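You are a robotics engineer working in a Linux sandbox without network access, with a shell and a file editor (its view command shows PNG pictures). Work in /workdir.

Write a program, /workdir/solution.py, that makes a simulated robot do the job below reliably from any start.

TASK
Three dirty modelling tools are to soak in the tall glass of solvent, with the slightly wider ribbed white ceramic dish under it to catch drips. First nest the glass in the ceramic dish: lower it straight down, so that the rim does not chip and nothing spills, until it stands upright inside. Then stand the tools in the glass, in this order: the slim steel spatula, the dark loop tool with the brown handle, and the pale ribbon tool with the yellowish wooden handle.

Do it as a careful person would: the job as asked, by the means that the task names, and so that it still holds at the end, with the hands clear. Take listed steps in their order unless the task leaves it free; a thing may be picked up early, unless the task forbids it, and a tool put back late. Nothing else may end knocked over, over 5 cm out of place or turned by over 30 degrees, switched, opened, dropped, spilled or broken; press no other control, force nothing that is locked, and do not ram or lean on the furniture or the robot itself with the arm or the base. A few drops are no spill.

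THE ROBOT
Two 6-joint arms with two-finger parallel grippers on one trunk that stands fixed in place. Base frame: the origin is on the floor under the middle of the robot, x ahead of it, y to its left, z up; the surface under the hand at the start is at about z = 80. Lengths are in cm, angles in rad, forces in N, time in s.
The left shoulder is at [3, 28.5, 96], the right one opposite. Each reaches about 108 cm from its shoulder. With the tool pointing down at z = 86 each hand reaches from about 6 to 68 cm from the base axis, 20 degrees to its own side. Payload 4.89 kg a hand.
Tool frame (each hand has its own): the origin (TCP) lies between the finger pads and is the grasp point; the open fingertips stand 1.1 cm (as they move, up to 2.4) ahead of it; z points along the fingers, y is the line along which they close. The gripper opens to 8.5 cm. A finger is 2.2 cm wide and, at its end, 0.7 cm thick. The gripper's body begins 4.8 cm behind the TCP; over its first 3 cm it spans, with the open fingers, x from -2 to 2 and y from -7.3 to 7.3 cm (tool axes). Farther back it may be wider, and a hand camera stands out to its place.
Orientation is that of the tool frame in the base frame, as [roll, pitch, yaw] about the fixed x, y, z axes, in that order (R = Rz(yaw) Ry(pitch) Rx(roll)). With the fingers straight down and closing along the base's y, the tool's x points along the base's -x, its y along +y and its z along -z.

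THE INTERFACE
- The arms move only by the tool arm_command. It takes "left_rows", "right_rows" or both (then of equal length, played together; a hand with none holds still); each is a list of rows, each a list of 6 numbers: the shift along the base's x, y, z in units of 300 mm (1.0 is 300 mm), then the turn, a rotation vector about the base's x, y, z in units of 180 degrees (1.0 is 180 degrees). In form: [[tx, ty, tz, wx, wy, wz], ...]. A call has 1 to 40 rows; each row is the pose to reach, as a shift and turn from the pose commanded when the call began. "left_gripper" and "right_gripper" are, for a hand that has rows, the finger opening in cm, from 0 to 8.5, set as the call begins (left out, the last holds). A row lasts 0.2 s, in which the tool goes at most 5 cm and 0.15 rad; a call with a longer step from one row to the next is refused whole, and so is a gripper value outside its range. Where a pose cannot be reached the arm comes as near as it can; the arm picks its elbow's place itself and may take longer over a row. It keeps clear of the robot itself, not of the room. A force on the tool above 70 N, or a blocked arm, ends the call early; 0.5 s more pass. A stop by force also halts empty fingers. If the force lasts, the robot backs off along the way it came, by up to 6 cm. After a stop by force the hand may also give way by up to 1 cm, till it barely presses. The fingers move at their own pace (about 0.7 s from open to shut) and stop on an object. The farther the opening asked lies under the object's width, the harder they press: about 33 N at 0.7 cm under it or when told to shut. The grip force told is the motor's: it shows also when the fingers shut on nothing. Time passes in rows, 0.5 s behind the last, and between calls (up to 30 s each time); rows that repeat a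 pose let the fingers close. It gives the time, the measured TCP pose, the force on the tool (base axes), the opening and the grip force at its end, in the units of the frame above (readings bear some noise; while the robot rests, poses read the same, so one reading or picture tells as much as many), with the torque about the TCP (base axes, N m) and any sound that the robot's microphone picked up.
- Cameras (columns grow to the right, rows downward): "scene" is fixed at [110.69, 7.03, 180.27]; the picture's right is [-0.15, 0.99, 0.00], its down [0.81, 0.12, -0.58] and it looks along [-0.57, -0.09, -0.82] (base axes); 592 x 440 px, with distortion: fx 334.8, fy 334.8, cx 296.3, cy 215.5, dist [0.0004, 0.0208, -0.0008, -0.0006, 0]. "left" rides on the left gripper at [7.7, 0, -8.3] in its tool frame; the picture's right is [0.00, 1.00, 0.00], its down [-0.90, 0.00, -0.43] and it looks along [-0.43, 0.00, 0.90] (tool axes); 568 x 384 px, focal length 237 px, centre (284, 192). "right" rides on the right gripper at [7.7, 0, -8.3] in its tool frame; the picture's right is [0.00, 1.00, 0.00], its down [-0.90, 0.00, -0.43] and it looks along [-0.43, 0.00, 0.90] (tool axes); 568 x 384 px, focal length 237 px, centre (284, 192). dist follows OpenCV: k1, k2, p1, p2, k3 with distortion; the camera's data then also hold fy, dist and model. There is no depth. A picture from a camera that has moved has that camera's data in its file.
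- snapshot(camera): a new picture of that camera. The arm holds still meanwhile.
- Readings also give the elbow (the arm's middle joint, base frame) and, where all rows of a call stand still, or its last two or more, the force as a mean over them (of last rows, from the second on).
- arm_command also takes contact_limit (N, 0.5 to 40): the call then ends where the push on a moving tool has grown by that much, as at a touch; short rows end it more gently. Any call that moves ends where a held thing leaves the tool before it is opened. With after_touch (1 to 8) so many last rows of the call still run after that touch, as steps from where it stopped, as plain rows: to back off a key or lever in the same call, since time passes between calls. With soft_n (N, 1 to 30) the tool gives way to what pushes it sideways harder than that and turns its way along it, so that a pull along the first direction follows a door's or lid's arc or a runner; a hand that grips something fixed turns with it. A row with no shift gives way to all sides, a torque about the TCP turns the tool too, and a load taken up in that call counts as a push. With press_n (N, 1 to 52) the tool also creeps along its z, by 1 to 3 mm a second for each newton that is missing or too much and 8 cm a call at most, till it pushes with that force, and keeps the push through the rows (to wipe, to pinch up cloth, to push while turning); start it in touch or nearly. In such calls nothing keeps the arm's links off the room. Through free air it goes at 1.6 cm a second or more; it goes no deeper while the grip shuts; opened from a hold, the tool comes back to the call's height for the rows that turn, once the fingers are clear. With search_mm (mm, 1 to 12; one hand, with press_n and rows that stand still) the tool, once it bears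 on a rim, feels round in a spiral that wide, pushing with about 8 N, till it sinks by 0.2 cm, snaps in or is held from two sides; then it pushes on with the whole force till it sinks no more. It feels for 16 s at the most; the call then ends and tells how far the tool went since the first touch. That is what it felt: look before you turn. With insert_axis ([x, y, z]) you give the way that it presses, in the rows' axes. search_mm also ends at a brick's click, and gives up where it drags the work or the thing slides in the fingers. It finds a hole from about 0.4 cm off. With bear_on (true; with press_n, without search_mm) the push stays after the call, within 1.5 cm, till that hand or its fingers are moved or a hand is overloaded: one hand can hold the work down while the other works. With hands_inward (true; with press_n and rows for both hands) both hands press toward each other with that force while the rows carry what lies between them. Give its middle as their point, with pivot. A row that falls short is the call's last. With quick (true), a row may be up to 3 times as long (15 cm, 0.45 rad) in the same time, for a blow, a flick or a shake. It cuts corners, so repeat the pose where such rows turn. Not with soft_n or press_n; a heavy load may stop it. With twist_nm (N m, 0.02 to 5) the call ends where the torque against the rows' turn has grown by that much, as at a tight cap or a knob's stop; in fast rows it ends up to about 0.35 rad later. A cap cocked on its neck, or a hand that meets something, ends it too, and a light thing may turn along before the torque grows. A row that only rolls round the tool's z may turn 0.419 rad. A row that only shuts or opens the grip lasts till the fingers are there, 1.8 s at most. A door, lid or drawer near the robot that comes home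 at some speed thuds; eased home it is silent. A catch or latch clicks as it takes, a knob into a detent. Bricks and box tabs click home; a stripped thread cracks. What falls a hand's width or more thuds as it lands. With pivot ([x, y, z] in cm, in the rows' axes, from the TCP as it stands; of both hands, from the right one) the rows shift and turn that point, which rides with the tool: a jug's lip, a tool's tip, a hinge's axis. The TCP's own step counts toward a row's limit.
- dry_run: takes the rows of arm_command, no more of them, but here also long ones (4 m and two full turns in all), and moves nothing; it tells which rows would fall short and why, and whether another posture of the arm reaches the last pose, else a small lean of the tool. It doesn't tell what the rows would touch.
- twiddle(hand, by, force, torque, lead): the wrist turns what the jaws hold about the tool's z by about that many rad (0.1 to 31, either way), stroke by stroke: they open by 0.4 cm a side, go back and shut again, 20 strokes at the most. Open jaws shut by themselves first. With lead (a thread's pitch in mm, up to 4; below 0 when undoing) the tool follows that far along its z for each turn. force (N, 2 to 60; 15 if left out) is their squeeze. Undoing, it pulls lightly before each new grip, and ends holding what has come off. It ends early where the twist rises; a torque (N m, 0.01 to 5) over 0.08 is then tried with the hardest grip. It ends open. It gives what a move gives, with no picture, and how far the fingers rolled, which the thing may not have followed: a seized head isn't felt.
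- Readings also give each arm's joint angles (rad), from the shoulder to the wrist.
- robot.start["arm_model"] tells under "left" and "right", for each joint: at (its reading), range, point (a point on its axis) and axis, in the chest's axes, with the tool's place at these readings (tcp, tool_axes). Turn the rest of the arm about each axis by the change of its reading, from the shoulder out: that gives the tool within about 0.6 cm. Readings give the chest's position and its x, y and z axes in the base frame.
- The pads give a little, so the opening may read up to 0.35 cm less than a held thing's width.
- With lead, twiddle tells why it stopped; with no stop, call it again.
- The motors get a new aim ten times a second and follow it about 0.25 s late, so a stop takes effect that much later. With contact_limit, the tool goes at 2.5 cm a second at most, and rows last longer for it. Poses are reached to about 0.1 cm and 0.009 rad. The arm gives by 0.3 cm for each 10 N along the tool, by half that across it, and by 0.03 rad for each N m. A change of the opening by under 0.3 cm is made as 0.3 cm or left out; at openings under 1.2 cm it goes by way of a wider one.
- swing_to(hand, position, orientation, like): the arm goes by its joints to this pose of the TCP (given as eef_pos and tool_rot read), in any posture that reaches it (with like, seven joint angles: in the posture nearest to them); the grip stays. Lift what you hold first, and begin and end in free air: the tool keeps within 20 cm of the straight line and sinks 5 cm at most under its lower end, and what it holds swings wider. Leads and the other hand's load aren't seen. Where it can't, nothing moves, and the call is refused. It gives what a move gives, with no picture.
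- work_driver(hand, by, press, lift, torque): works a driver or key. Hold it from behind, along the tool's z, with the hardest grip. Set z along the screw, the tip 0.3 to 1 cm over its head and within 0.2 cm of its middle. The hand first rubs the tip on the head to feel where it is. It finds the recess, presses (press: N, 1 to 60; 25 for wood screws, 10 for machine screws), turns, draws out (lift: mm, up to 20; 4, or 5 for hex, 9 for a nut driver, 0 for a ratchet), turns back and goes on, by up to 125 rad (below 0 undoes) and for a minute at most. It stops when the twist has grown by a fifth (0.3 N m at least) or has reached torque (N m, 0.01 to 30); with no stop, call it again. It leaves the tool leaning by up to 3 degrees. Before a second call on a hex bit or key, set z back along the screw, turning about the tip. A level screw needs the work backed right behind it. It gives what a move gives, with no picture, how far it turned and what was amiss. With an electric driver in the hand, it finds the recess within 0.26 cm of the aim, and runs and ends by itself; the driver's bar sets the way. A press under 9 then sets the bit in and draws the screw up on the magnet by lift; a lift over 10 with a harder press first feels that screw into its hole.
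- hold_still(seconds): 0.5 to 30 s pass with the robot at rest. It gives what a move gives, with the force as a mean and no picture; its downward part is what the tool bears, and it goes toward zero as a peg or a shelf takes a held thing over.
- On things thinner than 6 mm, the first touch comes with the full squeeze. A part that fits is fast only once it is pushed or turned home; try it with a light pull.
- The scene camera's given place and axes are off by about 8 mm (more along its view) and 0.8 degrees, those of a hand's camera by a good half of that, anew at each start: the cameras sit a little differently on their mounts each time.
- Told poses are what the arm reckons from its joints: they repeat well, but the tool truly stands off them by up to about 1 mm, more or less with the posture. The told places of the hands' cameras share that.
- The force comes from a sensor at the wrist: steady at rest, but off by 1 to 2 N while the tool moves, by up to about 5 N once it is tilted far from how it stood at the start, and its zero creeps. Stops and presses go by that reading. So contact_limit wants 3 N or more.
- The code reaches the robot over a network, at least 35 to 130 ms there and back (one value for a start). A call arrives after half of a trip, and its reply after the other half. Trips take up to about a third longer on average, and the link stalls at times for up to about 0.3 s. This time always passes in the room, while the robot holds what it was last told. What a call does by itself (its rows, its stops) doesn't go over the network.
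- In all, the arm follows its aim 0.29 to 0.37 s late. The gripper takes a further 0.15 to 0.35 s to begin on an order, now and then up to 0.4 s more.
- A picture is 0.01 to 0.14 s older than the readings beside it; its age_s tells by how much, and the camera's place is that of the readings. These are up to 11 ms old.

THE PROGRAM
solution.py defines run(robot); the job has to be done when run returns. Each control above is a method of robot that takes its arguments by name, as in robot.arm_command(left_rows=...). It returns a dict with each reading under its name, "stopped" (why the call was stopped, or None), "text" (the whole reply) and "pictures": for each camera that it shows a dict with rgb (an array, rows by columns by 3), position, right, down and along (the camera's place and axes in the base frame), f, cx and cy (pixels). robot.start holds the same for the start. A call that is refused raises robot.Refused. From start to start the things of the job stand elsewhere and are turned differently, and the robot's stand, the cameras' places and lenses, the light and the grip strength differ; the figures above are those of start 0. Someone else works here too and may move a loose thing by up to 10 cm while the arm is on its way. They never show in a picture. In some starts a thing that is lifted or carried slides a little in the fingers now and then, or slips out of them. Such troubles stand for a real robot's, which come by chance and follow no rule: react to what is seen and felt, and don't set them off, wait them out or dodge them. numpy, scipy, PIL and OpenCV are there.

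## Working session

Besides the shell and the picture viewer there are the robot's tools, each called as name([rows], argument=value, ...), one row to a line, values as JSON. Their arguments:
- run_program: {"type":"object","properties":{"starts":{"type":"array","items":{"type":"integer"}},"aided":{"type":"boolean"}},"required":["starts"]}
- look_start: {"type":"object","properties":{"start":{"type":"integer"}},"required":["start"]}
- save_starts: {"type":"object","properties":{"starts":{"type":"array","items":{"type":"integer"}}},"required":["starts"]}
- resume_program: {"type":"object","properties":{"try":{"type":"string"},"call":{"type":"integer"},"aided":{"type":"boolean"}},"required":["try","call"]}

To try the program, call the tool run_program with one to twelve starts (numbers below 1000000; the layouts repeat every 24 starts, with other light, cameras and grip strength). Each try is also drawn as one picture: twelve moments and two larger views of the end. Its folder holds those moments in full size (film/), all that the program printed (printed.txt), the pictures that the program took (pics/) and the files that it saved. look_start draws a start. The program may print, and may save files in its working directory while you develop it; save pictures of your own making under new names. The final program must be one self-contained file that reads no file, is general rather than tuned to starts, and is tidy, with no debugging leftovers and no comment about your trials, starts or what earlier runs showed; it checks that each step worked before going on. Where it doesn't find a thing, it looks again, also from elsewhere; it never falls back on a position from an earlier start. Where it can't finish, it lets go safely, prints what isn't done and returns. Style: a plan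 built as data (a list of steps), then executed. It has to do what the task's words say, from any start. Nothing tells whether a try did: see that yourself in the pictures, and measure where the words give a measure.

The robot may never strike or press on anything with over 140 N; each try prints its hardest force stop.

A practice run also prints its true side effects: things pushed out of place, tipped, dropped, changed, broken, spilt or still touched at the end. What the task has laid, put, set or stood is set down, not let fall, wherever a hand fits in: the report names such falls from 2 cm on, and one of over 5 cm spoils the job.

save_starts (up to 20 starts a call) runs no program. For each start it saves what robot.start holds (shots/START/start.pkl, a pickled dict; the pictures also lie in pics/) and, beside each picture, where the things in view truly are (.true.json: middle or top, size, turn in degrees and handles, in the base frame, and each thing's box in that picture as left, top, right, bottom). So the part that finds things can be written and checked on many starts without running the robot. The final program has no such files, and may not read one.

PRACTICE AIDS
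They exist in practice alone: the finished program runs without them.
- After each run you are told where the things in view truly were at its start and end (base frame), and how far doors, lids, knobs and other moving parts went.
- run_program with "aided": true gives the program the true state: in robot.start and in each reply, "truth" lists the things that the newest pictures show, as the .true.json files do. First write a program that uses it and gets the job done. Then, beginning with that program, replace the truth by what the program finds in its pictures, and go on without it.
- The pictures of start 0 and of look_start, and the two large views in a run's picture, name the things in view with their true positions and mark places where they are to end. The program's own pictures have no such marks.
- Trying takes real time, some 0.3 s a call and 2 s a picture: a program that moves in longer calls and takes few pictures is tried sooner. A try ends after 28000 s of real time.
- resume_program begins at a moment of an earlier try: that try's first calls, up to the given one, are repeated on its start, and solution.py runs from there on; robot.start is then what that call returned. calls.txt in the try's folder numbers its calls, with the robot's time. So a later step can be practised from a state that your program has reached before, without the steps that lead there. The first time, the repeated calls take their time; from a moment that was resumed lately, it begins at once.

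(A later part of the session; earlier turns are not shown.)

View /workdir/v/a.png

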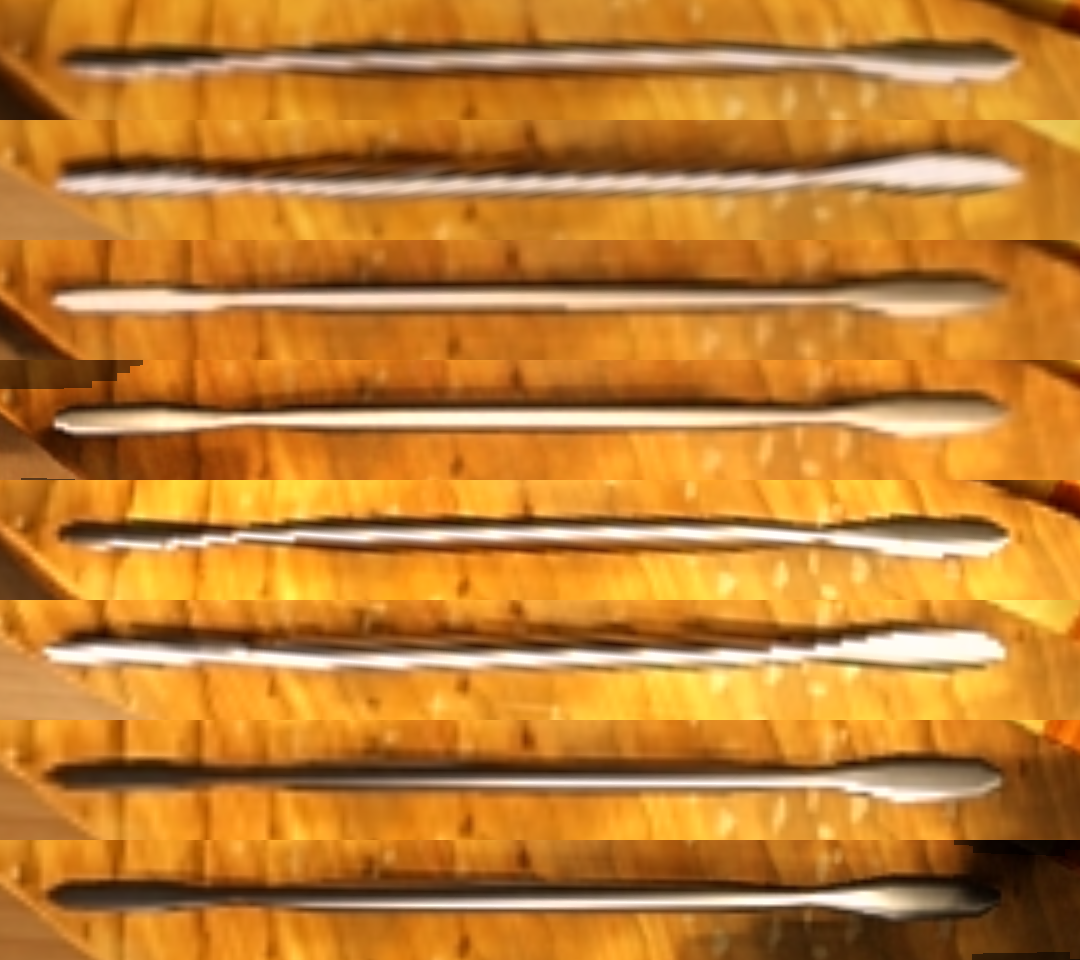

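```bash
cd /workdir && wc -l src/*.py devwrap.py && cat src/a_head.py src/b_arm.py
```

```text
   75 src/a_head.py
  192 src/b_arm.py
  133 src/c_cam.py
   81 src/d_ring.py
  113 src/e_map.py
  359 src/f_tool.py
  393 src/g_plan.py
  499 src/h_job.py
   74 devwrap.py
 1919 total
"""Nest the tall glass in the ribbed dish, then stand three modelling tools in the glass.

Lengths are in cm, angles in rad, all in the robot's base frame unless said otherwise.
"""
import contextlib
import functools
import itertools
from dataclasses import dataclass, replace

import cv2
import numpy as np
from scipy import ndimage, optimize
from scipy.spatial.transform import Rotation, Slerp

HANDS = ("left", "right")
UP = np.array([0.0, 0.0, 1.0])
TABLE_Z = 80.0


class Failed(Exception):
    """An attempt did not work out; the message says how."""


# ---------------------------------------------------------------- geometry

def unit(v):
    v = np.asarray(v, float)
    return v / np.linalg.norm(v, axis=-1, keepdims=True)


def turn(rotvec):
    return Rotation.from_rotvec(rotvec).as_matrix()


def rotvec(R):
    return Rotation.from_matrix(R).as_rotvec()


def heading(azimuth):
    return np.array([np.cos(azimuth), np.sin(azimuth), 0.0])


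def leaning(azimuth, lean=0.0):
    """Hand orientation with the camera toward azimuth and the fingers leaning that way too."""
    z = heading(azimuth) * np.sin(lean) - UP * np.cos(lean)
    x = heading(azimuth) * np.cos(lean) + UP * np.sin(lean)
    return np.column_stack([x, np.cross(z, x), z])


def aimed(z, toward):
    """Orientations with the third axis along z and the first as near as can be to toward."""
    z = unit(z)
    x = unit(toward - z * np.sum(toward * z, axis=-1, keepdims=True))
    return np.stack([x, np.cross(z, x), np.broadcast_to(z, x.shape)], axis=-1)


def other(hand):
    return HANDS[1 - HANDS.index(hand)]


def level_grid(low, high, cell, z=0.0):
    x, y = np.meshgrid(np.arange(low[0], high[0], cell), np.arange(low[1], high[1], cell), indexing="ij")
    return np.stack([x, y, np.full_like(x, z)], axis=-1)


def climb(score, start, steps, rounds=4):
    """Coarse-to-fine search for the best of a score that takes a batch of vectors."""
    best = np.array(start, float)
    offsets = np.array(list(itertools.product(*[(0, -1, 1, -2, 2) if s else (0,) for s in steps]))) * steps
    for _ in range(rounds):
        best = best + offsets[np.argmax(score(best + offsets))]
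        offsets = offsets / 2
    return best


# ---------------------------------------------------------------- the robot's body

TIP_Z = 2.4          # how far the nearly shut fingertips stand ahead of the TCP
PAD_HALF = 1.1       # half a finger's width
FULL_OPEN = 8.5


def chain(a, b, radius, count):
    """Balls (x, y, z, radius) in a row from a to b."""
    return np.column_stack([np.linspace(a, b, count), np.full(count, radius)])


def fingertip_z(opening):
    return TIP_Z - 1.3 * (opening / FULL_OPEN) ** 2.6


def finger_balls(opening):
    """The two fingers' last links as balls in the tool frame."""
    tip = fingertip_z(opening)
    return np.vstack([chain([x, side * (opening / 2 + 0.6), tip - 0.6],
                            [x, side * (opening / 2 + 0.6), tip - 3.6], 0.65, 4)
                      for side in (-1, 1) for x in (-0.5, 0.5)])


def gripper_balls(opening):
    """Knuckles, body, camera and cable box as balls in the tool frame."""
    tip = fingertip_z(opening)
    parts = [chain([0, 0, -7], [0, 0, -9], 2.6, 2), chain([0, 0, -12], [0, 0, -21], 4.0, 5),
             chain([4.5, 0, -12], [8.1, 0, -9.9], 1.9, 3),
             chain([-4.2, -0.7, -9.6], [-4.2, 0.7, -9.6], 1.5, 2),
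             chain([-4.2, -0.7, -11.2], [-4.2, 0.7, -11.2], 1.5, 2)]
    for side in (-1, 1):
        root = [0, side * (opening / 2 + 1.0), tip - 4.9]
        knee = [0, side * (opening / 2 + 2.4), tip - 5.0]
        elbow = [0, side * (5.5 + 0.11 * opening), -6.6 - 0.25 * opening]
        parts += [chain(knee, elbow, 1.3, 4), chain(root, [0, side * 1.5, -7.5], 1.6, 3),
                  chain(elbow, [0, side * 3.0, -8.8], 1.5, 2)]
    return np.vstack(parts)


def hand_balls(opening, margin=0.0):
    return padded(np.vstack([finger_balls(opening), gripper_balls(opening)]), margin)


def padded(balls, margin):
    return balls + [0, 0, 0, margin]


class Arm:
    """Kinematics of one arm, kept to the elbow-up posture and away from singular ones."""

    JOINTS = [0, 1, 3, 4, 5, 6]

    def __init__(self, start, hand):
        model = start["arm_model"][hand]
        chest, axes = np.array(start["chest position"]), np.array(start["chest axes"])
        self.rest = np.array(model["at"])[self.JOINTS]
        self.points = np.array(model["point"])[self.JOINTS] @ axes + chest
        self.axes = unit(np.array(model["axis"])[self.JOINTS] @ axes)
        self.tcp = np.array(model["tcp"]) @ axes + chest
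        self.tool = Rotation.from_matrix((np.array(model["tool_axes"]) @ axes).T).as_matrix()
        self.low, self.high = (np.array(model["range"])[self.JOINTS] + [0.06, -0.06]).T
        self.low[[2, 4]], self.high[4] = (0.3, 0.35), np.pi - 0.35
        self.cross = [np.cross(np.eye(3), axis) for axis in self.axes]
        _, shoulder, elbow, wrist1, wrist2, flange = self.points
        inward = unit(wrist2 - wrist1)
        wrist3 = flange - 10.0 * self.tool[:, 2]
        self.links = {
            1: chain(shoulder + inward, elbow + 14.0 * inward, 7.0, 7),
            2: np.vstack([chain(elbow, wrist1, 5.0, 8), chain(elbow, elbow + 13.0 * inward, 6.5, 3)]),
            3: chain(wrist1 - 1.5 * inward, wrist2, 5.2, 4),
            4: np.vstack([chain(wrist2 - 0.15 * (wrist3 - wrist2), wrist3, 5.2, 3),
                          chain(wrist3 - 1.5 * self.tool[:, 2], flange - 4.0 * self.tool[:, 2], 4.8, 3)])}

    def frames(self, q):
        """Each link's turn and shift from its rest place, for joint angles q (n by 6)."""
        R, t, frames = np.eye(3)[None], np.zeros((1, 3)), []
        for angle, K, point in zip((np.atleast_2d(q) - self.rest).T, self.cross, self.points):
            joint = np.eye(3) + np.sin(angle)[:, None, None] * K + (1 - np.cos(angle))[:, None, None] * (K @ K)
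            t = t + (R @ (point - joint @ point)[..., None])[..., 0]
            R = R @ joint
            frames.append((R, t))
        return frames

    def poses(self, q):
        R, t = self.frames(q)[-1]
        return R @ self.tcp + t, R @ self.tool

    def balls(self, q, on_hand):
        """Centres (n by m by 3) and radii of the links' balls, then of those that ride on the hand."""
        frames = self.frames(q)
        riding = np.column_stack([on_hand[:, :3] @ self.tool.T + self.tcp, on_hand[:, 3]])
        parts = [*self.links.items(), (5, riding)]
        centres = [b[:, :3] @ frames[i][0].transpose(0, 2, 1) + frames[i][1][:, None] for i, b in parts]
        return np.concatenate(centres, axis=1), np.concatenate([b[:, 3] for _, b in parts])

    def solve(self, p, R, seed=None):
        """Joint angles for a batch of hand poses, and which of them are within reach."""
        p, R = np.atleast_2d(p), np.reshape(R, (-1, 3, 3))
        q = np.tile(self.rest if seed is None else seed, (len(p), 1))
        for _ in range(40):
            frames = self.frames(q)
            at = frames[-1][0] @ self.tcp + frames[-1][1]
            error = np.hstack([p - at, 30 * rotvec(R @ (frames[-1][0] @ self.tool).transpose(0, 2, 1))])
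            miss = np.linalg.norm(error, axis=1)
            if miss.max() < 0.01:
                break
            J = np.stack([np.hstack([np.cross(F @ axis, at - F @ point - t), 30 * F @ axis])
                          for (F, t), axis, point in zip(frames, self.axes, self.points)], axis=2)
            step = np.linalg.solve(J.transpose(0, 2, 1) @ J + np.eye(6), J.transpose(0, 2, 1) @ error[..., None])[..., 0]
            q += step * (0.35 / np.maximum(0.35, np.abs(step).max(axis=1, keepdims=True)))
            q[:, :5] = np.clip(q[:, :5], self.low[:5], self.high[:5])
        q[:, 5] = (q[:, 5] + np.pi) % (2 * np.pi) - np.pi
        return q, (miss < 0.05) & (q[:, 5] > self.low[5]) & (q[:, 5] < self.high[5])


def straight(a, b, spacing=0.5):
    """Hand poses along the straight way from pose a to pose b."""
    w = rotvec(b[1] @ a[1].T)
    count = 2 + int(max(np.linalg.norm(b[0] - a[0]), 30 * np.linalg.norm(w)) / spacing)
    share = np.linspace(0, 1, count)[:, None]
    return a[0] + share * (b[0] - a[0]), turn(share * w) @ a[1]


def joint_line(corners, spacing=0.02):
    return np.vstack([np.linspace(a, b, 2 + int(np.abs(b - a).max() / spacing))
                      for a, b in zip(corners, corners[1:])])


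class Body:
    """Moves the real arms and keeps their newest readings."""

    def __init__(self, robot):
        self.robot = robot
        self.now = robot.start
        self.arms = {hand: Arm(robot.start, hand) for hand in HANDS}

    def pose(self, hand):
        return (np.array(self.now[f"{hand}_eef_pos"]),
                Rotation.from_euler("xyz", self.now[f"{hand}_tool_rot"]).as_matrix())

    def joints(self, hand):
        return np.array(self.now[f"{hand}_joint angles"])[Arm.JOINTS]

    def opening(self, hand):
        return self.now[f"{hand}_grip_width"]

    def command(self, hand, rows, **options):
        try:
            self.now = self.robot.arm_command(**{f"{hand}_rows": np.asarray(rows).tolist()}, **options)
        except self.robot.Refused as refusal:
            raise Failed(f"the {hand} arm refused a move: {refusal}") from None
        return self.now["stopped"]

    def follow(self, hand, path, step=4.0, ease=True, **options):
        """Play dense hand poses at up to step cm a row; tell why the arm stopped early, if it did."""
        p, R = path
        turns = np.linalg.norm(rotvec(R[1:] @ R[:-1].transpose(0, 2, 1)), axis=1)
        cost = np.r_[0, np.cumsum(np.maximum(np.linalg.norm(np.diff(p, axis=0), axis=1), 33 * turns) + 1e-9)]
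        rows = max(1, int(np.ceil(cost[-1] / step)))
        paces = np.ones(rows)
        if ease:
            paces = np.r_[0.3, 0.7, paces[2:], 0.7, 0.3]
        marks = np.cumsum(paces) / paces.sum() * cost[-1]
        spots = np.column_stack([np.interp(marks, cost, p[:, k]) for k in range(3)])
        attitudes = Slerp(cost, Rotation.from_matrix(R))(np.minimum(marks, cost[-1])).as_matrix()
        while len(spots):
            p0, R0 = self.pose(hand)
            turned = rotvec(attitudes[:40] @ R0.T)
            count = max(1, int(np.sum(np.cumsum(np.linalg.norm(turned, axis=1) > 2.8) == 0)))
            stopped = self.command(hand, np.hstack([(spots[:count] - p0) / 30, turned[:count] / np.pi]), **options)
            if stopped:
                return stopped
            p1, R1 = self.pose(hand)
            if np.linalg.norm(p1 - spots[count - 1]) + 15 * np.linalg.norm(rotvec(R1 @ attitudes[count - 1].T)) > 1.5:
                return "the arm fell short of its aim"
            spots, attitudes = spots[count:], attitudes[count:]
        return None

    def move(self, hand, p, R=None, step=4.0, **options):
        here = self.pose(hand)
        return self.follow(hand, straight(here, (np.asarray(p, float), here[1] if R is None else R)), step, **options)

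    def feel(self, hand, p, R=None, step=0.2, force=3.5):
        """Creep toward a pose; tell whether something was touched on the way."""
        return self.move(hand, p, R, step, ease=False, contact_limit=force) is not None

    def grip(self, hand, opening):
        self.command(hand, np.zeros((7, 6)), **{f"{hand}_gripper": float(opening)})
        return self.opening(hand)
```

```bash
cd /workdir && cat src/g_plan.py
```

```text
# ---------------------------------------------------------------- planning moves

ROUGH_HAND = np.array([[0, 0, -1, 4.5], [0, 4, -6, 4], [0, -4, -6, 4], [7, 0, -10, 3.5], [0, 0, -12, 5.0]])
LINK_MARGIN = 1.5         # kept between the arm's links and the room
ARM_GAP = 3.5             # kept between the two arms
JOINT_TRAVEL = np.array([50.0, 50.0, 40.0, 20.0, 16.0, 8.0])      # cm that a turn of 1 rad is worth
CAMERA_AIM = aimed([-0.2, 0, 1], np.array([1.0, 0, 0]))           # the middle of the view past the fingers


def gaps(centres, radii, other_centres, other_radii):
    """The narrowest gap between two sets of balls, for each pose in a batch."""
    squares = (np.sum(centres ** 2, axis=-1)[..., None] + np.sum(other_centres ** 2, axis=-1)[..., None, :]
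               - 2 * centres @ np.swapaxes(other_centres, -1, -2))
    return (np.sqrt(np.abs(squares)) - radii[:, None] - other_radii).min(axis=(-2, -1))


def travel(a, b):
    return np.linalg.norm((a - b) * JOINT_TRAVEL, axis=-1)


def strain(q):
    """A cost for a nearly straight wrist or a tightly folded elbow."""
    return 6 * np.maximum(0.65 - np.sin(q[..., 4]), 0) + 6 * np.maximum(q[..., 2] - 2.4, 0)


def through(poses, spacing=0.5):
    """Hand poses along straight ways through these poses."""
    legs = [straight(a, b, spacing) for a, b in zip(poses, poses[1:])]
    return np.vstack([leg[0] for leg in legs]), np.vstack([leg[1] for leg in legs])


class Room:
    """What is known of the things round the robot, and the ways past them."""

    def __init__(self, body):
        self.body = body
        self.bench = None
        self.rims = {}            # vessel: the centre of its rim
        self.standing = {}        # tool: its rod in the glass, from the centre of the rim
        self.random = np.random.default_rng(0)

    def top_of(self, vessel):
        return self.rims[vessel][2] + max([0, *(rod.butt[2] + 0.3 for rod in self.standing.values() if vessel is GLASS)])

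    def distance(self, points, ignore=()):
        distance = self.bench.distance(points)
        for vessel, rim in self.rims.items():
            if vessel not in ignore:
                out = np.linalg.norm(points[..., :2] - rim[:2], axis=-1) - vessel.radius
                up = points[..., 2] - self.top_of(vessel)
                outside = np.hypot(np.maximum(out, 0), np.maximum(up, 0))
                distance = np.minimum(distance, outside + np.minimum(np.maximum(out, up), 0))
        return distance

    def rough_balls(self, hand, postures=None):
        """All the room an arm takes up in these postures, or as it stands."""
        centres, radii = self.body.arms[hand].balls(self.body.joints(hand) if postures is None else postures, ROUGH_HAND)
        return centres.reshape(-1, 3), np.tile(radii, len(centres))

    def slack(self, hand, q, on_hand, ignore=(), other_postures=None):
        """The least room to spare in each posture, with the balls on_hand riding along."""
        arm = self.body.arms[hand]
        centres, radii = arm.balls(q, on_hand)
        radii[:-len(on_hand)] += LINK_MARGIN
        slack = (self.distance(centres, ignore) - radii).min(axis=1)
        centres, radii = arm.balls(q, ROUGH_HAND)
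        inner, outer = slice(len(arm.links[1]) + len(arm.links[2])), slice(-len(ROUGH_HAND), None)
        own = gaps(centres[:, outer], radii[outer], centres[:, inner], radii[inner]) - 1.0
        apart = gaps(centres, radii, *self.rough_balls(other(hand), other_postures)) - ARM_GAP
        return np.minimum(slack, np.minimum(own, apart))

    def reach(self, hand, p, R, on_hand, ignore=(), other_postures=None):
        """The postures for a batch of hand poses and their slack, which is -inf out of reach."""
        q, reached = self.body.arms[hand].solve(p, R)
        return q, np.where(reached, self.slack(hand, q, on_hand, ignore, other_postures), -np.inf)

    def way_slack(self, hand, poses, on_hand, ignore=(), other_postures=None):
        """The least slack on the straight ways through these hand poses."""
        q, slack = self.reach(hand, *through(poses, 1.5), on_hand, ignore, other_postures)
        return slack.min() if np.abs(np.diff(q, axis=0)).max() < 0.3 else -np.inf

    def route(self, hand, goal, on_hand, low=None):
        """Dense hand poses along a clear way to the posture goal; it keeps the point low near the ground."""
        arm, start = self.body.arms[hand], self.body.joints(hand)
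        allowed = min(0.0, self.slack(hand, np.array([start, goal]), on_hand).min())

        def postures(bends, count):
            share = np.linspace(0, 1, count)[:, None]
            q = start + share * (goal - start) + np.sin(np.pi * share * np.arange(1, 5)) @ bends
            return np.clip(q, np.minimum(arm.low, start), np.maximum(arm.high, start))

        def costs(bends):
            q = postures(bends, 36)
            lack = np.maximum(allowed - self.slack(hand, q.reshape(-1, 6), on_hand), 0).reshape(len(q), -1)
            cost = travel(q[:, 1:], q[:, :-1]).sum(axis=1) + 30 * lack.sum(axis=1) + 200 * lack.max(axis=1)
            if low is not None:
                p, R = arm.poses(q.reshape(-1, 6))
                points = p + R @ low
                cost += 6 * (points[:, 2] - self.bench.height(points)).reshape(len(q), -1).mean(axis=1)
            return cost

        def is_clear(bends):
            return self.slack(hand, postures(bends, 200), on_hand).min() > allowed - 0.3

        best = np.zeros((4, 6))
        if low is None and is_clear(best):
            return arm.poses(postures(best, 200))
        for reserve in (0.0, 0.6, 1.2, 0.9):
            mean = np.outer([1, 0, 0.25, 0], reserve * (arm.rest - (start + goal) / 2) * [0, 1, 1, 1, 1, 0])
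            spread = np.outer([1.0, 0.5, 0.3, 0.2], [0.15, 0.15, 0.2, 0.25, 0.25, 0.3])
            best = mean
            for _ in range(16):
                bends = np.concatenate([best[None], mean + spread * self.random.standard_normal((70, 4, 6))])
                elite = bends[np.argsort(costs(bends))[:10]]
                best, mean, spread = elite[0], elite.mean(axis=0), 0.6 * spread + 0.4 * elite.std(axis=0)
            if is_clear(best):
                return arm.poses(postures(best, 200))
        raise Failed(f"found no clear way for the {hand} arm")

    def viewpoints(self, hand, points, distance, other_postures=None):
        """The postures that have all the points in clear view, and the direction from them to the camera in each."""
        azimuth, elevation, roll = (np.radians(a).ravel() for a in np.meshgrid(
            np.arange(0, 360, 15), (20, 32, 45, 58, 71, 84), (0, 45, -45, 90, -90, 180)))
        directions = np.column_stack([np.cos(azimuth) * np.cos(elevation), np.sin(azimuth) * np.cos(elevation),
                                      np.sin(elevation)])
        R = aimed(-directions, UP) @ turn(np.outer(roll, UP)) @ CAMERA_AIM.T
        target = np.mean(points, axis=0)
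        eyes = target + distance * directions
        q, slack = self.reach(hand, eyes - R @ CAMERA_AT, R, hand_balls(FULL_OPEN, 2.5), (), other_postures)
        right, down, ahead = np.moveaxis((points - eyes[:, None]) @ R @ CAMERA_AXES, -1, 0)
        lower_edge = np.where(np.abs(right) < 0.25 * ahead, 0.5, 0.12)
        framed = np.all((np.abs(right) < 1.1 * ahead) & (down > -0.76 * ahead) & (down < lower_edge * ahead), axis=1)
        sight = target + directions[:, None] * np.linspace(9, distance, 8)[:, None]
        unhidden = gaps(sight, np.zeros(8), *self.rough_balls(other(hand), other_postures)) > 0
        usable = (slack > 0) & framed & unhidden & self.bench.in_sight(eyes[:, None], points).all(axis=1)
        return q[usable], directions[usable]


# ---------------------------------------------------------------- planning the glass's way into the dish

GLASS_HOLDS = ((70, 7.0), (62, 10.0), (45, 11.8), (0, 11.2))     # the hand's lean, its height over the foot
CARRY_HEIGHT = 1.2
OVER_DISH = DISH.height + 0.9


@dataclass(frozen=True)
class GlassPlan:
    """One hand's way of holding the glass: its orientation at the pick and at the dish."""
    hand: str
    height: float
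    pick: np.ndarray
    place: np.ndarray

    def at(self, centre, R, foot=0.0):
        """The hand pose that holds the glass round centre, with its foot so far over the table."""
        return np.r_[centre[:2], TABLE_Z + foot + self.height], R

    def clear_of(self, centre, R, foot=0.0):
        """The pose from which the open hand slides round the glass."""
        level = R[:, 2] * [1, 1, 0]
        back = -unit(level) * 7.5 + UP if np.linalg.norm(level) > 0.5 else UP * 8.0
        return self.at(centre, R, foot)[0] + back, R

    def beside(self, glass, dish, foot):
        """The pose that holds the glass next to the dish, on the side that it comes from."""
        gap = min(np.linalg.norm((glass - dish)[:2]), GLASS.radius + DISH.radius + 1.6)
        return self.at(dish[:2] + gap * unit((glass - dish)[:2]), self.place, foot)

    def way(self, glass, dish):
        """The hand's poses at the glass and on the way from there, and those at the dish."""
        return ([self.clear_of(glass, self.pick), self.at(glass, self.pick), self.beside(glass, dish, CARRY_HEIGHT)],
                [self.beside(glass, dish, OVER_DISH), self.at(dish, self.place, OVER_DISH),
                 self.at(dish, self.place, DISH.floor), self.clear_of(dish, self.place, DISH.floor)])


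def plan_glass(room, parked):
    """The best way to take the glass by its wall and carry it into the dish."""
    glass, dish = room.rims[GLASS], room.rims[DISH]
    azimuths = np.radians(np.arange(0, 360, 15))
    on_hand = hand_balls(FULL_OPEN, 0.8)
    options = []
    for hand, (rank, (lean, height)) in itertools.product(HANDS, enumerate(GLASS_HOLDS)):
        plans = [GlassPlan(hand, height, R, R) for R in (leaning(a, np.radians(lean)) for a in azimuths)]

        def costs(centre, foot):
            poses = [pose for plan in plans for pose in (plan.at(centre, plan.pick, foot),
                                                         plan.clear_of(centre, plan.pick, foot))]
            q, slack = room.reach(hand, *map(np.array, zip(*poses)), on_hand, [GLASS], parked[other(hand)])
            return np.where(slack > 0, strain(q) - 0.5 * np.minimum(slack, 2), np.inf).reshape(-1, 2).max(axis=1), q[::2]

        (at_glass, q_glass), (at_dish, q_dish) = costs(glass, 0.0), costs(dish, DISH.floor)
        for i, j in itertools.product(np.flatnonzero(at_glass < np.inf), np.flatnonzero(at_dish < np.inf)):
            swing = np.linalg.norm(rotvec(plans[i].pick.T @ plans[j].pick))
            cost = 5 * rank + 1.5 * swing + at_glass[i] + at_dish[j] + travel(q_glass[i], q_dish[j]) / 40
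            options.append((cost, replace(plans[i], place=plans[j].pick)))
    for _, plan in sorted(options, key=lambda option: option[0])[:150]:
        if room.way_slack(plan.hand, sum(plan.way(glass, dish), []), on_hand, [GLASS], parked[other(plan.hand)]) > 0:
            return plan
    raise Failed("found no way to carry the glass to the dish")


# ---------------------------------------------------------------- planning a tool's way into the glass

PAD_CORNER = np.array([-PAD_HALF, 0.0, TIP_Z])       # what touches down first when the hand leans
TOOL_OPENING = 2.7
LOW_CARRY = 4.0
TABLE_EDGE = 21.0
BARE_TABLE = (29.0, -33.0), (52.0, 37.0)


@dataclass(frozen=True)
class Grasp:
    """A pinch on a lying tool, with the hand leaning along it so that the tool points ahead."""
    hand: str
    rod: Rod
    grip: float
    lean: float
    twist: float

    @property
    def makeshift(self):
        """Whether it only serves to lay the tool where it can be taken properly."""
        return self.grip not in self.rod.tool.grips or abs(self.twist) > 0.5 or self.lean < 0.5

    @property
    def opening(self):
        return TOOL_OPENING + 3 * abs(np.sin(self.twist))

    @property
    def pose(self):
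        R = leaning(np.arctan2(self.rod.axis[1], self.rod.axis[0]) + self.twist, self.lean)
        return self.rod.at(self.grip) - UP * self.rod.tool.parts[0].radius - R @ PAD_CORNER, R

    @property
    def approach(self):
        """The poses on the way in: standing off, hovering, just over the grip."""
        p, R = self.pose
        back = -R[:, 2] * [1, 1, 0]
        return [(p + back * 7.0 + UP * 6.0, R), (p + back * 0.8 + UP * 2.6, R), (p + UP * 1.0, R)]

    def held(self, p, R):
        """The rod in the frame of the hand that has closed at this pose, drawn midway between the fingers."""
        held = self.rod.seen_from(p, R)
        axis = unit(held.axis * [1, 0, 1])
        return replace(held, butt=held.at(self.grip) * [1, 0, 1] - self.grip * axis, axis=axis)


def grasp_options(rod, hand, makeshift):
    """Grasps of one kind, each with its cost."""
    tool = rod.tool
    if makeshift:
        choices = itertools.product(np.arange(1.2, tool.handle - 0.5, 1.5), (0, 20, 40, 60),
                                    (0, 25, -25, 50, -50, 180, 155, -155, 130, -130))
    else:
        choices = itertools.product(tool.grips, (66, 60, 53, 45, 35), (0, 14, -14, 28, -28))
    for (grip, lean, twist), end in itertools.product(choices, (rod, rod.reversed())[:1 + tool.two_ended]):
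        grasp = Grasp(hand, end, grip, np.radians(lean), np.radians(twist))
        yield 14 * abs(np.sin(grasp.twist)) + (
            12 + abs(grip - tool.handle / 2) / 3 if makeshift else
            1.5 * tool.grips.index(grip) + abs(lean - tool.lean) / 8), grasp


def plan_grasp(room, rod, parked, missed):
    """The best grasp that the room allows, by a hand that can go on to the glass, unlike those that missed."""
    ranked = []
    for hand, makeshift in itertools.product(HANDS, (False, True)):
        costs, grasps = zip(*grasp_options(rod, hand, makeshift))
        if not makeshift:
            try:
                plan_insertion(room, hand, grasps[0].held(*grasps[0].pose), parked[other(hand)])
            except Failed:
                costs = np.add(costs, 12)
        for opening in {grasp.opening for grasp in grasps}:
            alike = [(cost, grasp) for cost, grasp in zip(costs, grasps) if grasp.opening == opening]
            p, R = map(np.array, zip(*(pose for _, grasp in alike for pose in grasp.approach)))
            q, slack = room.reach(hand, p, R, padded(gripper_balls(opening), 0.3), (), parked[other(hand)])
            pads = room.distance(p[:, None] + finger_balls(opening)[:, :3] @ R.transpose(0, 2, 1)).min(axis=1)
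            for (cost, grasp), spare, gap, first in zip(alike, slack.reshape(-1, 3).min(axis=1), pads[2::3], q[::3]):
                (p0, R0), repeats = grasp.pose, 0
                for p1, R1 in missed:
                    repeats += np.linalg.norm(p1 - p0) + 2 * np.linalg.norm(R1 - R0) < 1.2
                cost += 15 * max(0.5 - gap, 0) + 3 * repeats - 1.5 * min(spare, 1.2) + travel(first, parked[hand]) / 100
                ranked += [(cost, grasp)] * bool(spare > 0)
    for _, grasp in sorted(ranked, key=lambda option: option[0]):
        on_hand = padded(gripper_balls(grasp.opening), 0.3)
        if room.way_slack(grasp.hand, grasp.approach, on_hand, (), parked[other(grasp.hand)]) > 0:
            return grasp
    raise Failed(f"found no way to grip the {rod.tool.name} where it lies")


def holding(held, directions, wrist_sides):
    """Hand orientations that point a held tool in these directions, with the wrist toward these sides."""
    return aimed(directions, wrist_sides) @ aimed(held.axis, np.array([1.0, 0, -1.0])).T


def plan_laying(room, hand, held, parked, onward=None):
    """The pose that lays a held tool on the bare table by the glass: on the way to a posture, or for either hand."""
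    spots = level_grid(*BARE_TABLE, 3.0, TABLE_Z + held.tool.parts[0].radius).reshape(-1, 1, 3)
    spots, axes = (part.reshape(-1, 3) for part in np.broadcast_arrays(spots, SPOKES[::2]))
    line = spots[:, None] + np.linspace(-0.5, 0.5, 7)[:, None] * held.tool.length * axes[:, None]
    around = line[:, :, None] + 4.0 * SPOKES[::6]
    free = ((room.bench.height(around) < TABLE_Z + 0.3) & (around[..., 0] > TABLE_EDGE + 4)).all(axis=(1, 2))
    free &= room.distance(line + UP * 4).min(axis=1) > 3.7
    costs = np.where(free, np.linalg.norm((spots - room.rims[GLASS])[:, :2], axis=1) / 8, np.inf)
    near = np.argsort(costs)[:700]
    spots, axes, costs, R = spots[near], axes[near], costs[near], holding(held, axes[near], UP)
    p, on_hand = spots - R @ held.middle, padded(gripper_balls(TOOL_OPENING), 0.3)
    q, slack = room.reach(hand, p + UP * LOW_CARRY, R, hand_balls(TOOL_OPENING, 2.5), (), parked[other(hand)])
    costs += strain(q) + travel(q, room.body.joints(hand)) / 40 + np.where(slack > 0, 0, np.inf)
    if onward is not None:
        costs += travel(q, onward) / 25
    else:
        tool = held.tool
        retakes = [Grasp(hand, Rod(tool, spot - axis * tool.length / 2, axis), tool.grips[0], np.radians(tool.lean), 0)
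                   for spot, axis in zip(spots, axes)]
        poses = tuple(map(np.array, zip(*(grasp.approach[2] for grasp in retakes))))
        costs += sum(6 * (room.reach(h, *poses, on_hand, (), parked[other(h)])[1] < 0.5) for h in HANDS)
    for i in np.argsort(costs)[:min(40, np.isfinite(costs).sum())]:
        if room.way_slack(hand, [(p[i] + UP * 6, R[i]), (p[i], R[i])], on_hand, (), parked[other(hand)]) > 0:
            return p[i], R[i]
    raise Failed(f"found no free place on the table for the {held.tool.name}")


@dataclass(frozen=True)
class Insertion:
    """A straight way down into the glass: at p the tool's tip is on its floor, and the hand may sink to p + least."""
    p: np.ndarray
    R: np.ndarray
    least: float
    hover: float

    def pose(self, rise):
        return self.p + UP * rise, self.R


def plan_insertion(room, hand, held, other_postures=None, blocked=()):
    """Where to lower a held tool so that it reaches the floor by the wall, past the tools that stand there."""
    rim = room.rims[GLASS]
    floor = rim[2] - GLASS.height + GLASS.floor
    opening = held.tool.release
    fingers = hand_balls(opening)
    fingers, tool = fingers[fingers[:, 2] > -8], held.balls()
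    balls, on_tool = np.vstack([fingers, tool]), np.arange(len(fingers) + len(tool)) >= len(fingers)
    margins = np.r_[np.full(len(fingers), 0.2), np.linspace(0.15, 0.55, len(tool))]
    standing = np.vstack([[[0, 0, 0, 0]], *(rod.balls(40) + [*rim, 0] for rod in room.standing.values())])
    grip = (PAD_CORNER - held.butt) @ held.axis
    azimuths = np.radians(np.arange(0, 360, 15))
    upright = holding(held, -UP, np.array([heading(a) for a in azimuths]))

    def judge(x):
        """x: where the grip is over the glass, and how far the tool leans toward x and y."""
        R = turn(np.cross(UP, np.pad(x[..., 2:], ((0, 0), (0, 0), (0, 1)))).reshape(-1, 3)).reshape(*x.shape[:2], 3, 3)
        R = R @ upright[:, None]
        p = np.concatenate([rim[:2] + x[..., :2] - (R @ held.at(grip))[..., :2], floor - (R @ held.tip)[..., 2:]], axis=-1)
        centres = p[..., None, :] + balls[:, :3] @ np.swapaxes(R, -1, -2)
        out = np.linalg.norm(centres[..., :2] - rim[:2], axis=-1)
        from_wall = np.maximum(GLASS_BORE - out, np.where(on_tool, 0, np.maximum(out - GLASS.radius, 0)))
        overlap = (balls[:, 3] + margins) ** 2 - from_wall ** 2
        least = np.where(overlap > 0, rim[2] + np.sqrt(np.abs(overlap)) - centres[..., 2], -1.5).max(axis=-1)
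        centres[..., 2] += np.maximum(least, 0)[..., None]
        near = centres[..., np.abs(balls[:, 1]) < opening / 2 + 1.5, :]
        offsets = near[..., None, :] - standing[:, :3]
        offsets[..., 2] = np.maximum(offsets[..., 2], 0)
        passing = (np.linalg.norm(offsets, axis=-1) - standing[:, 3]
                   - balls[np.abs(balls[:, 1]) < opening / 2 + 1.5, 3, None]).min(axis=(-2, -1))
        upper = on_tool & (centres[..., 2] < rim[2] + 0.5) & (centres[..., 2] > floor + 7)
        to_lean = np.where(upper, GLASS_BORE - out - balls[:, 3], 3.0).min(axis=-1)
        lean = np.linalg.norm(x[..., 2:], axis=-1)
        outward = np.sum(unit(x[..., :2] + 1e-6) * x[..., 2:], axis=-1)
        cost = (2.5 * np.maximum(least, 0) + 0.8 * np.maximum(least, -0.8) + 4 * np.maximum(0.7 - passing, 0)
                + 0.8 * to_lean + 6 * np.abs(lean - 0.13) + 6 * (lean - outward))
        for tip in blocked:
            cost += 4 * np.maximum(1.5 - np.linalg.norm(centres[..., -1, :2] - tip[:2], axis=-1), 0)
        return cost, p, R, least

    best = np.zeros((len(azimuths), 1, 4))
    for spread in 0.7 ** np.arange(9):
        x = best + spread * np.array([1.2, 1.2, 0.15, 0.15]) * room.random.standard_normal((len(azimuths), 70, 4))
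        x = np.concatenate([best, x], axis=1)
        best = np.take_along_axis(x, judge(x)[0].argmin(axis=1)[:, None, None], axis=1)
    costs, p, R, least = (value[:, 0] for value in judge(best))
    hover = room.top_of(GLASS) + 3.0 - floor
    on_hand = hand_balls(opening, 1.5)
    q, slack = room.reach(hand, p + UP * hover, R, on_hand, list(room.rims), other_postures)
    costs = costs + travel(q, room.body.joints(hand)) / 35
    for i in np.argsort(costs):
        plan = Insertion(p[i], R[i], least[i], hover)
        way = [plan.pose(hover), plan.pose(max(least[i], 0))]
        if slack[i] > 0 and least[i] < 4.5 and room.way_slack(hand, way, on_hand, list(room.rims), other_postures) > 0:
            return plan
    raise Failed(f"found no way to lower the {held.tool.name} into the glass")
```

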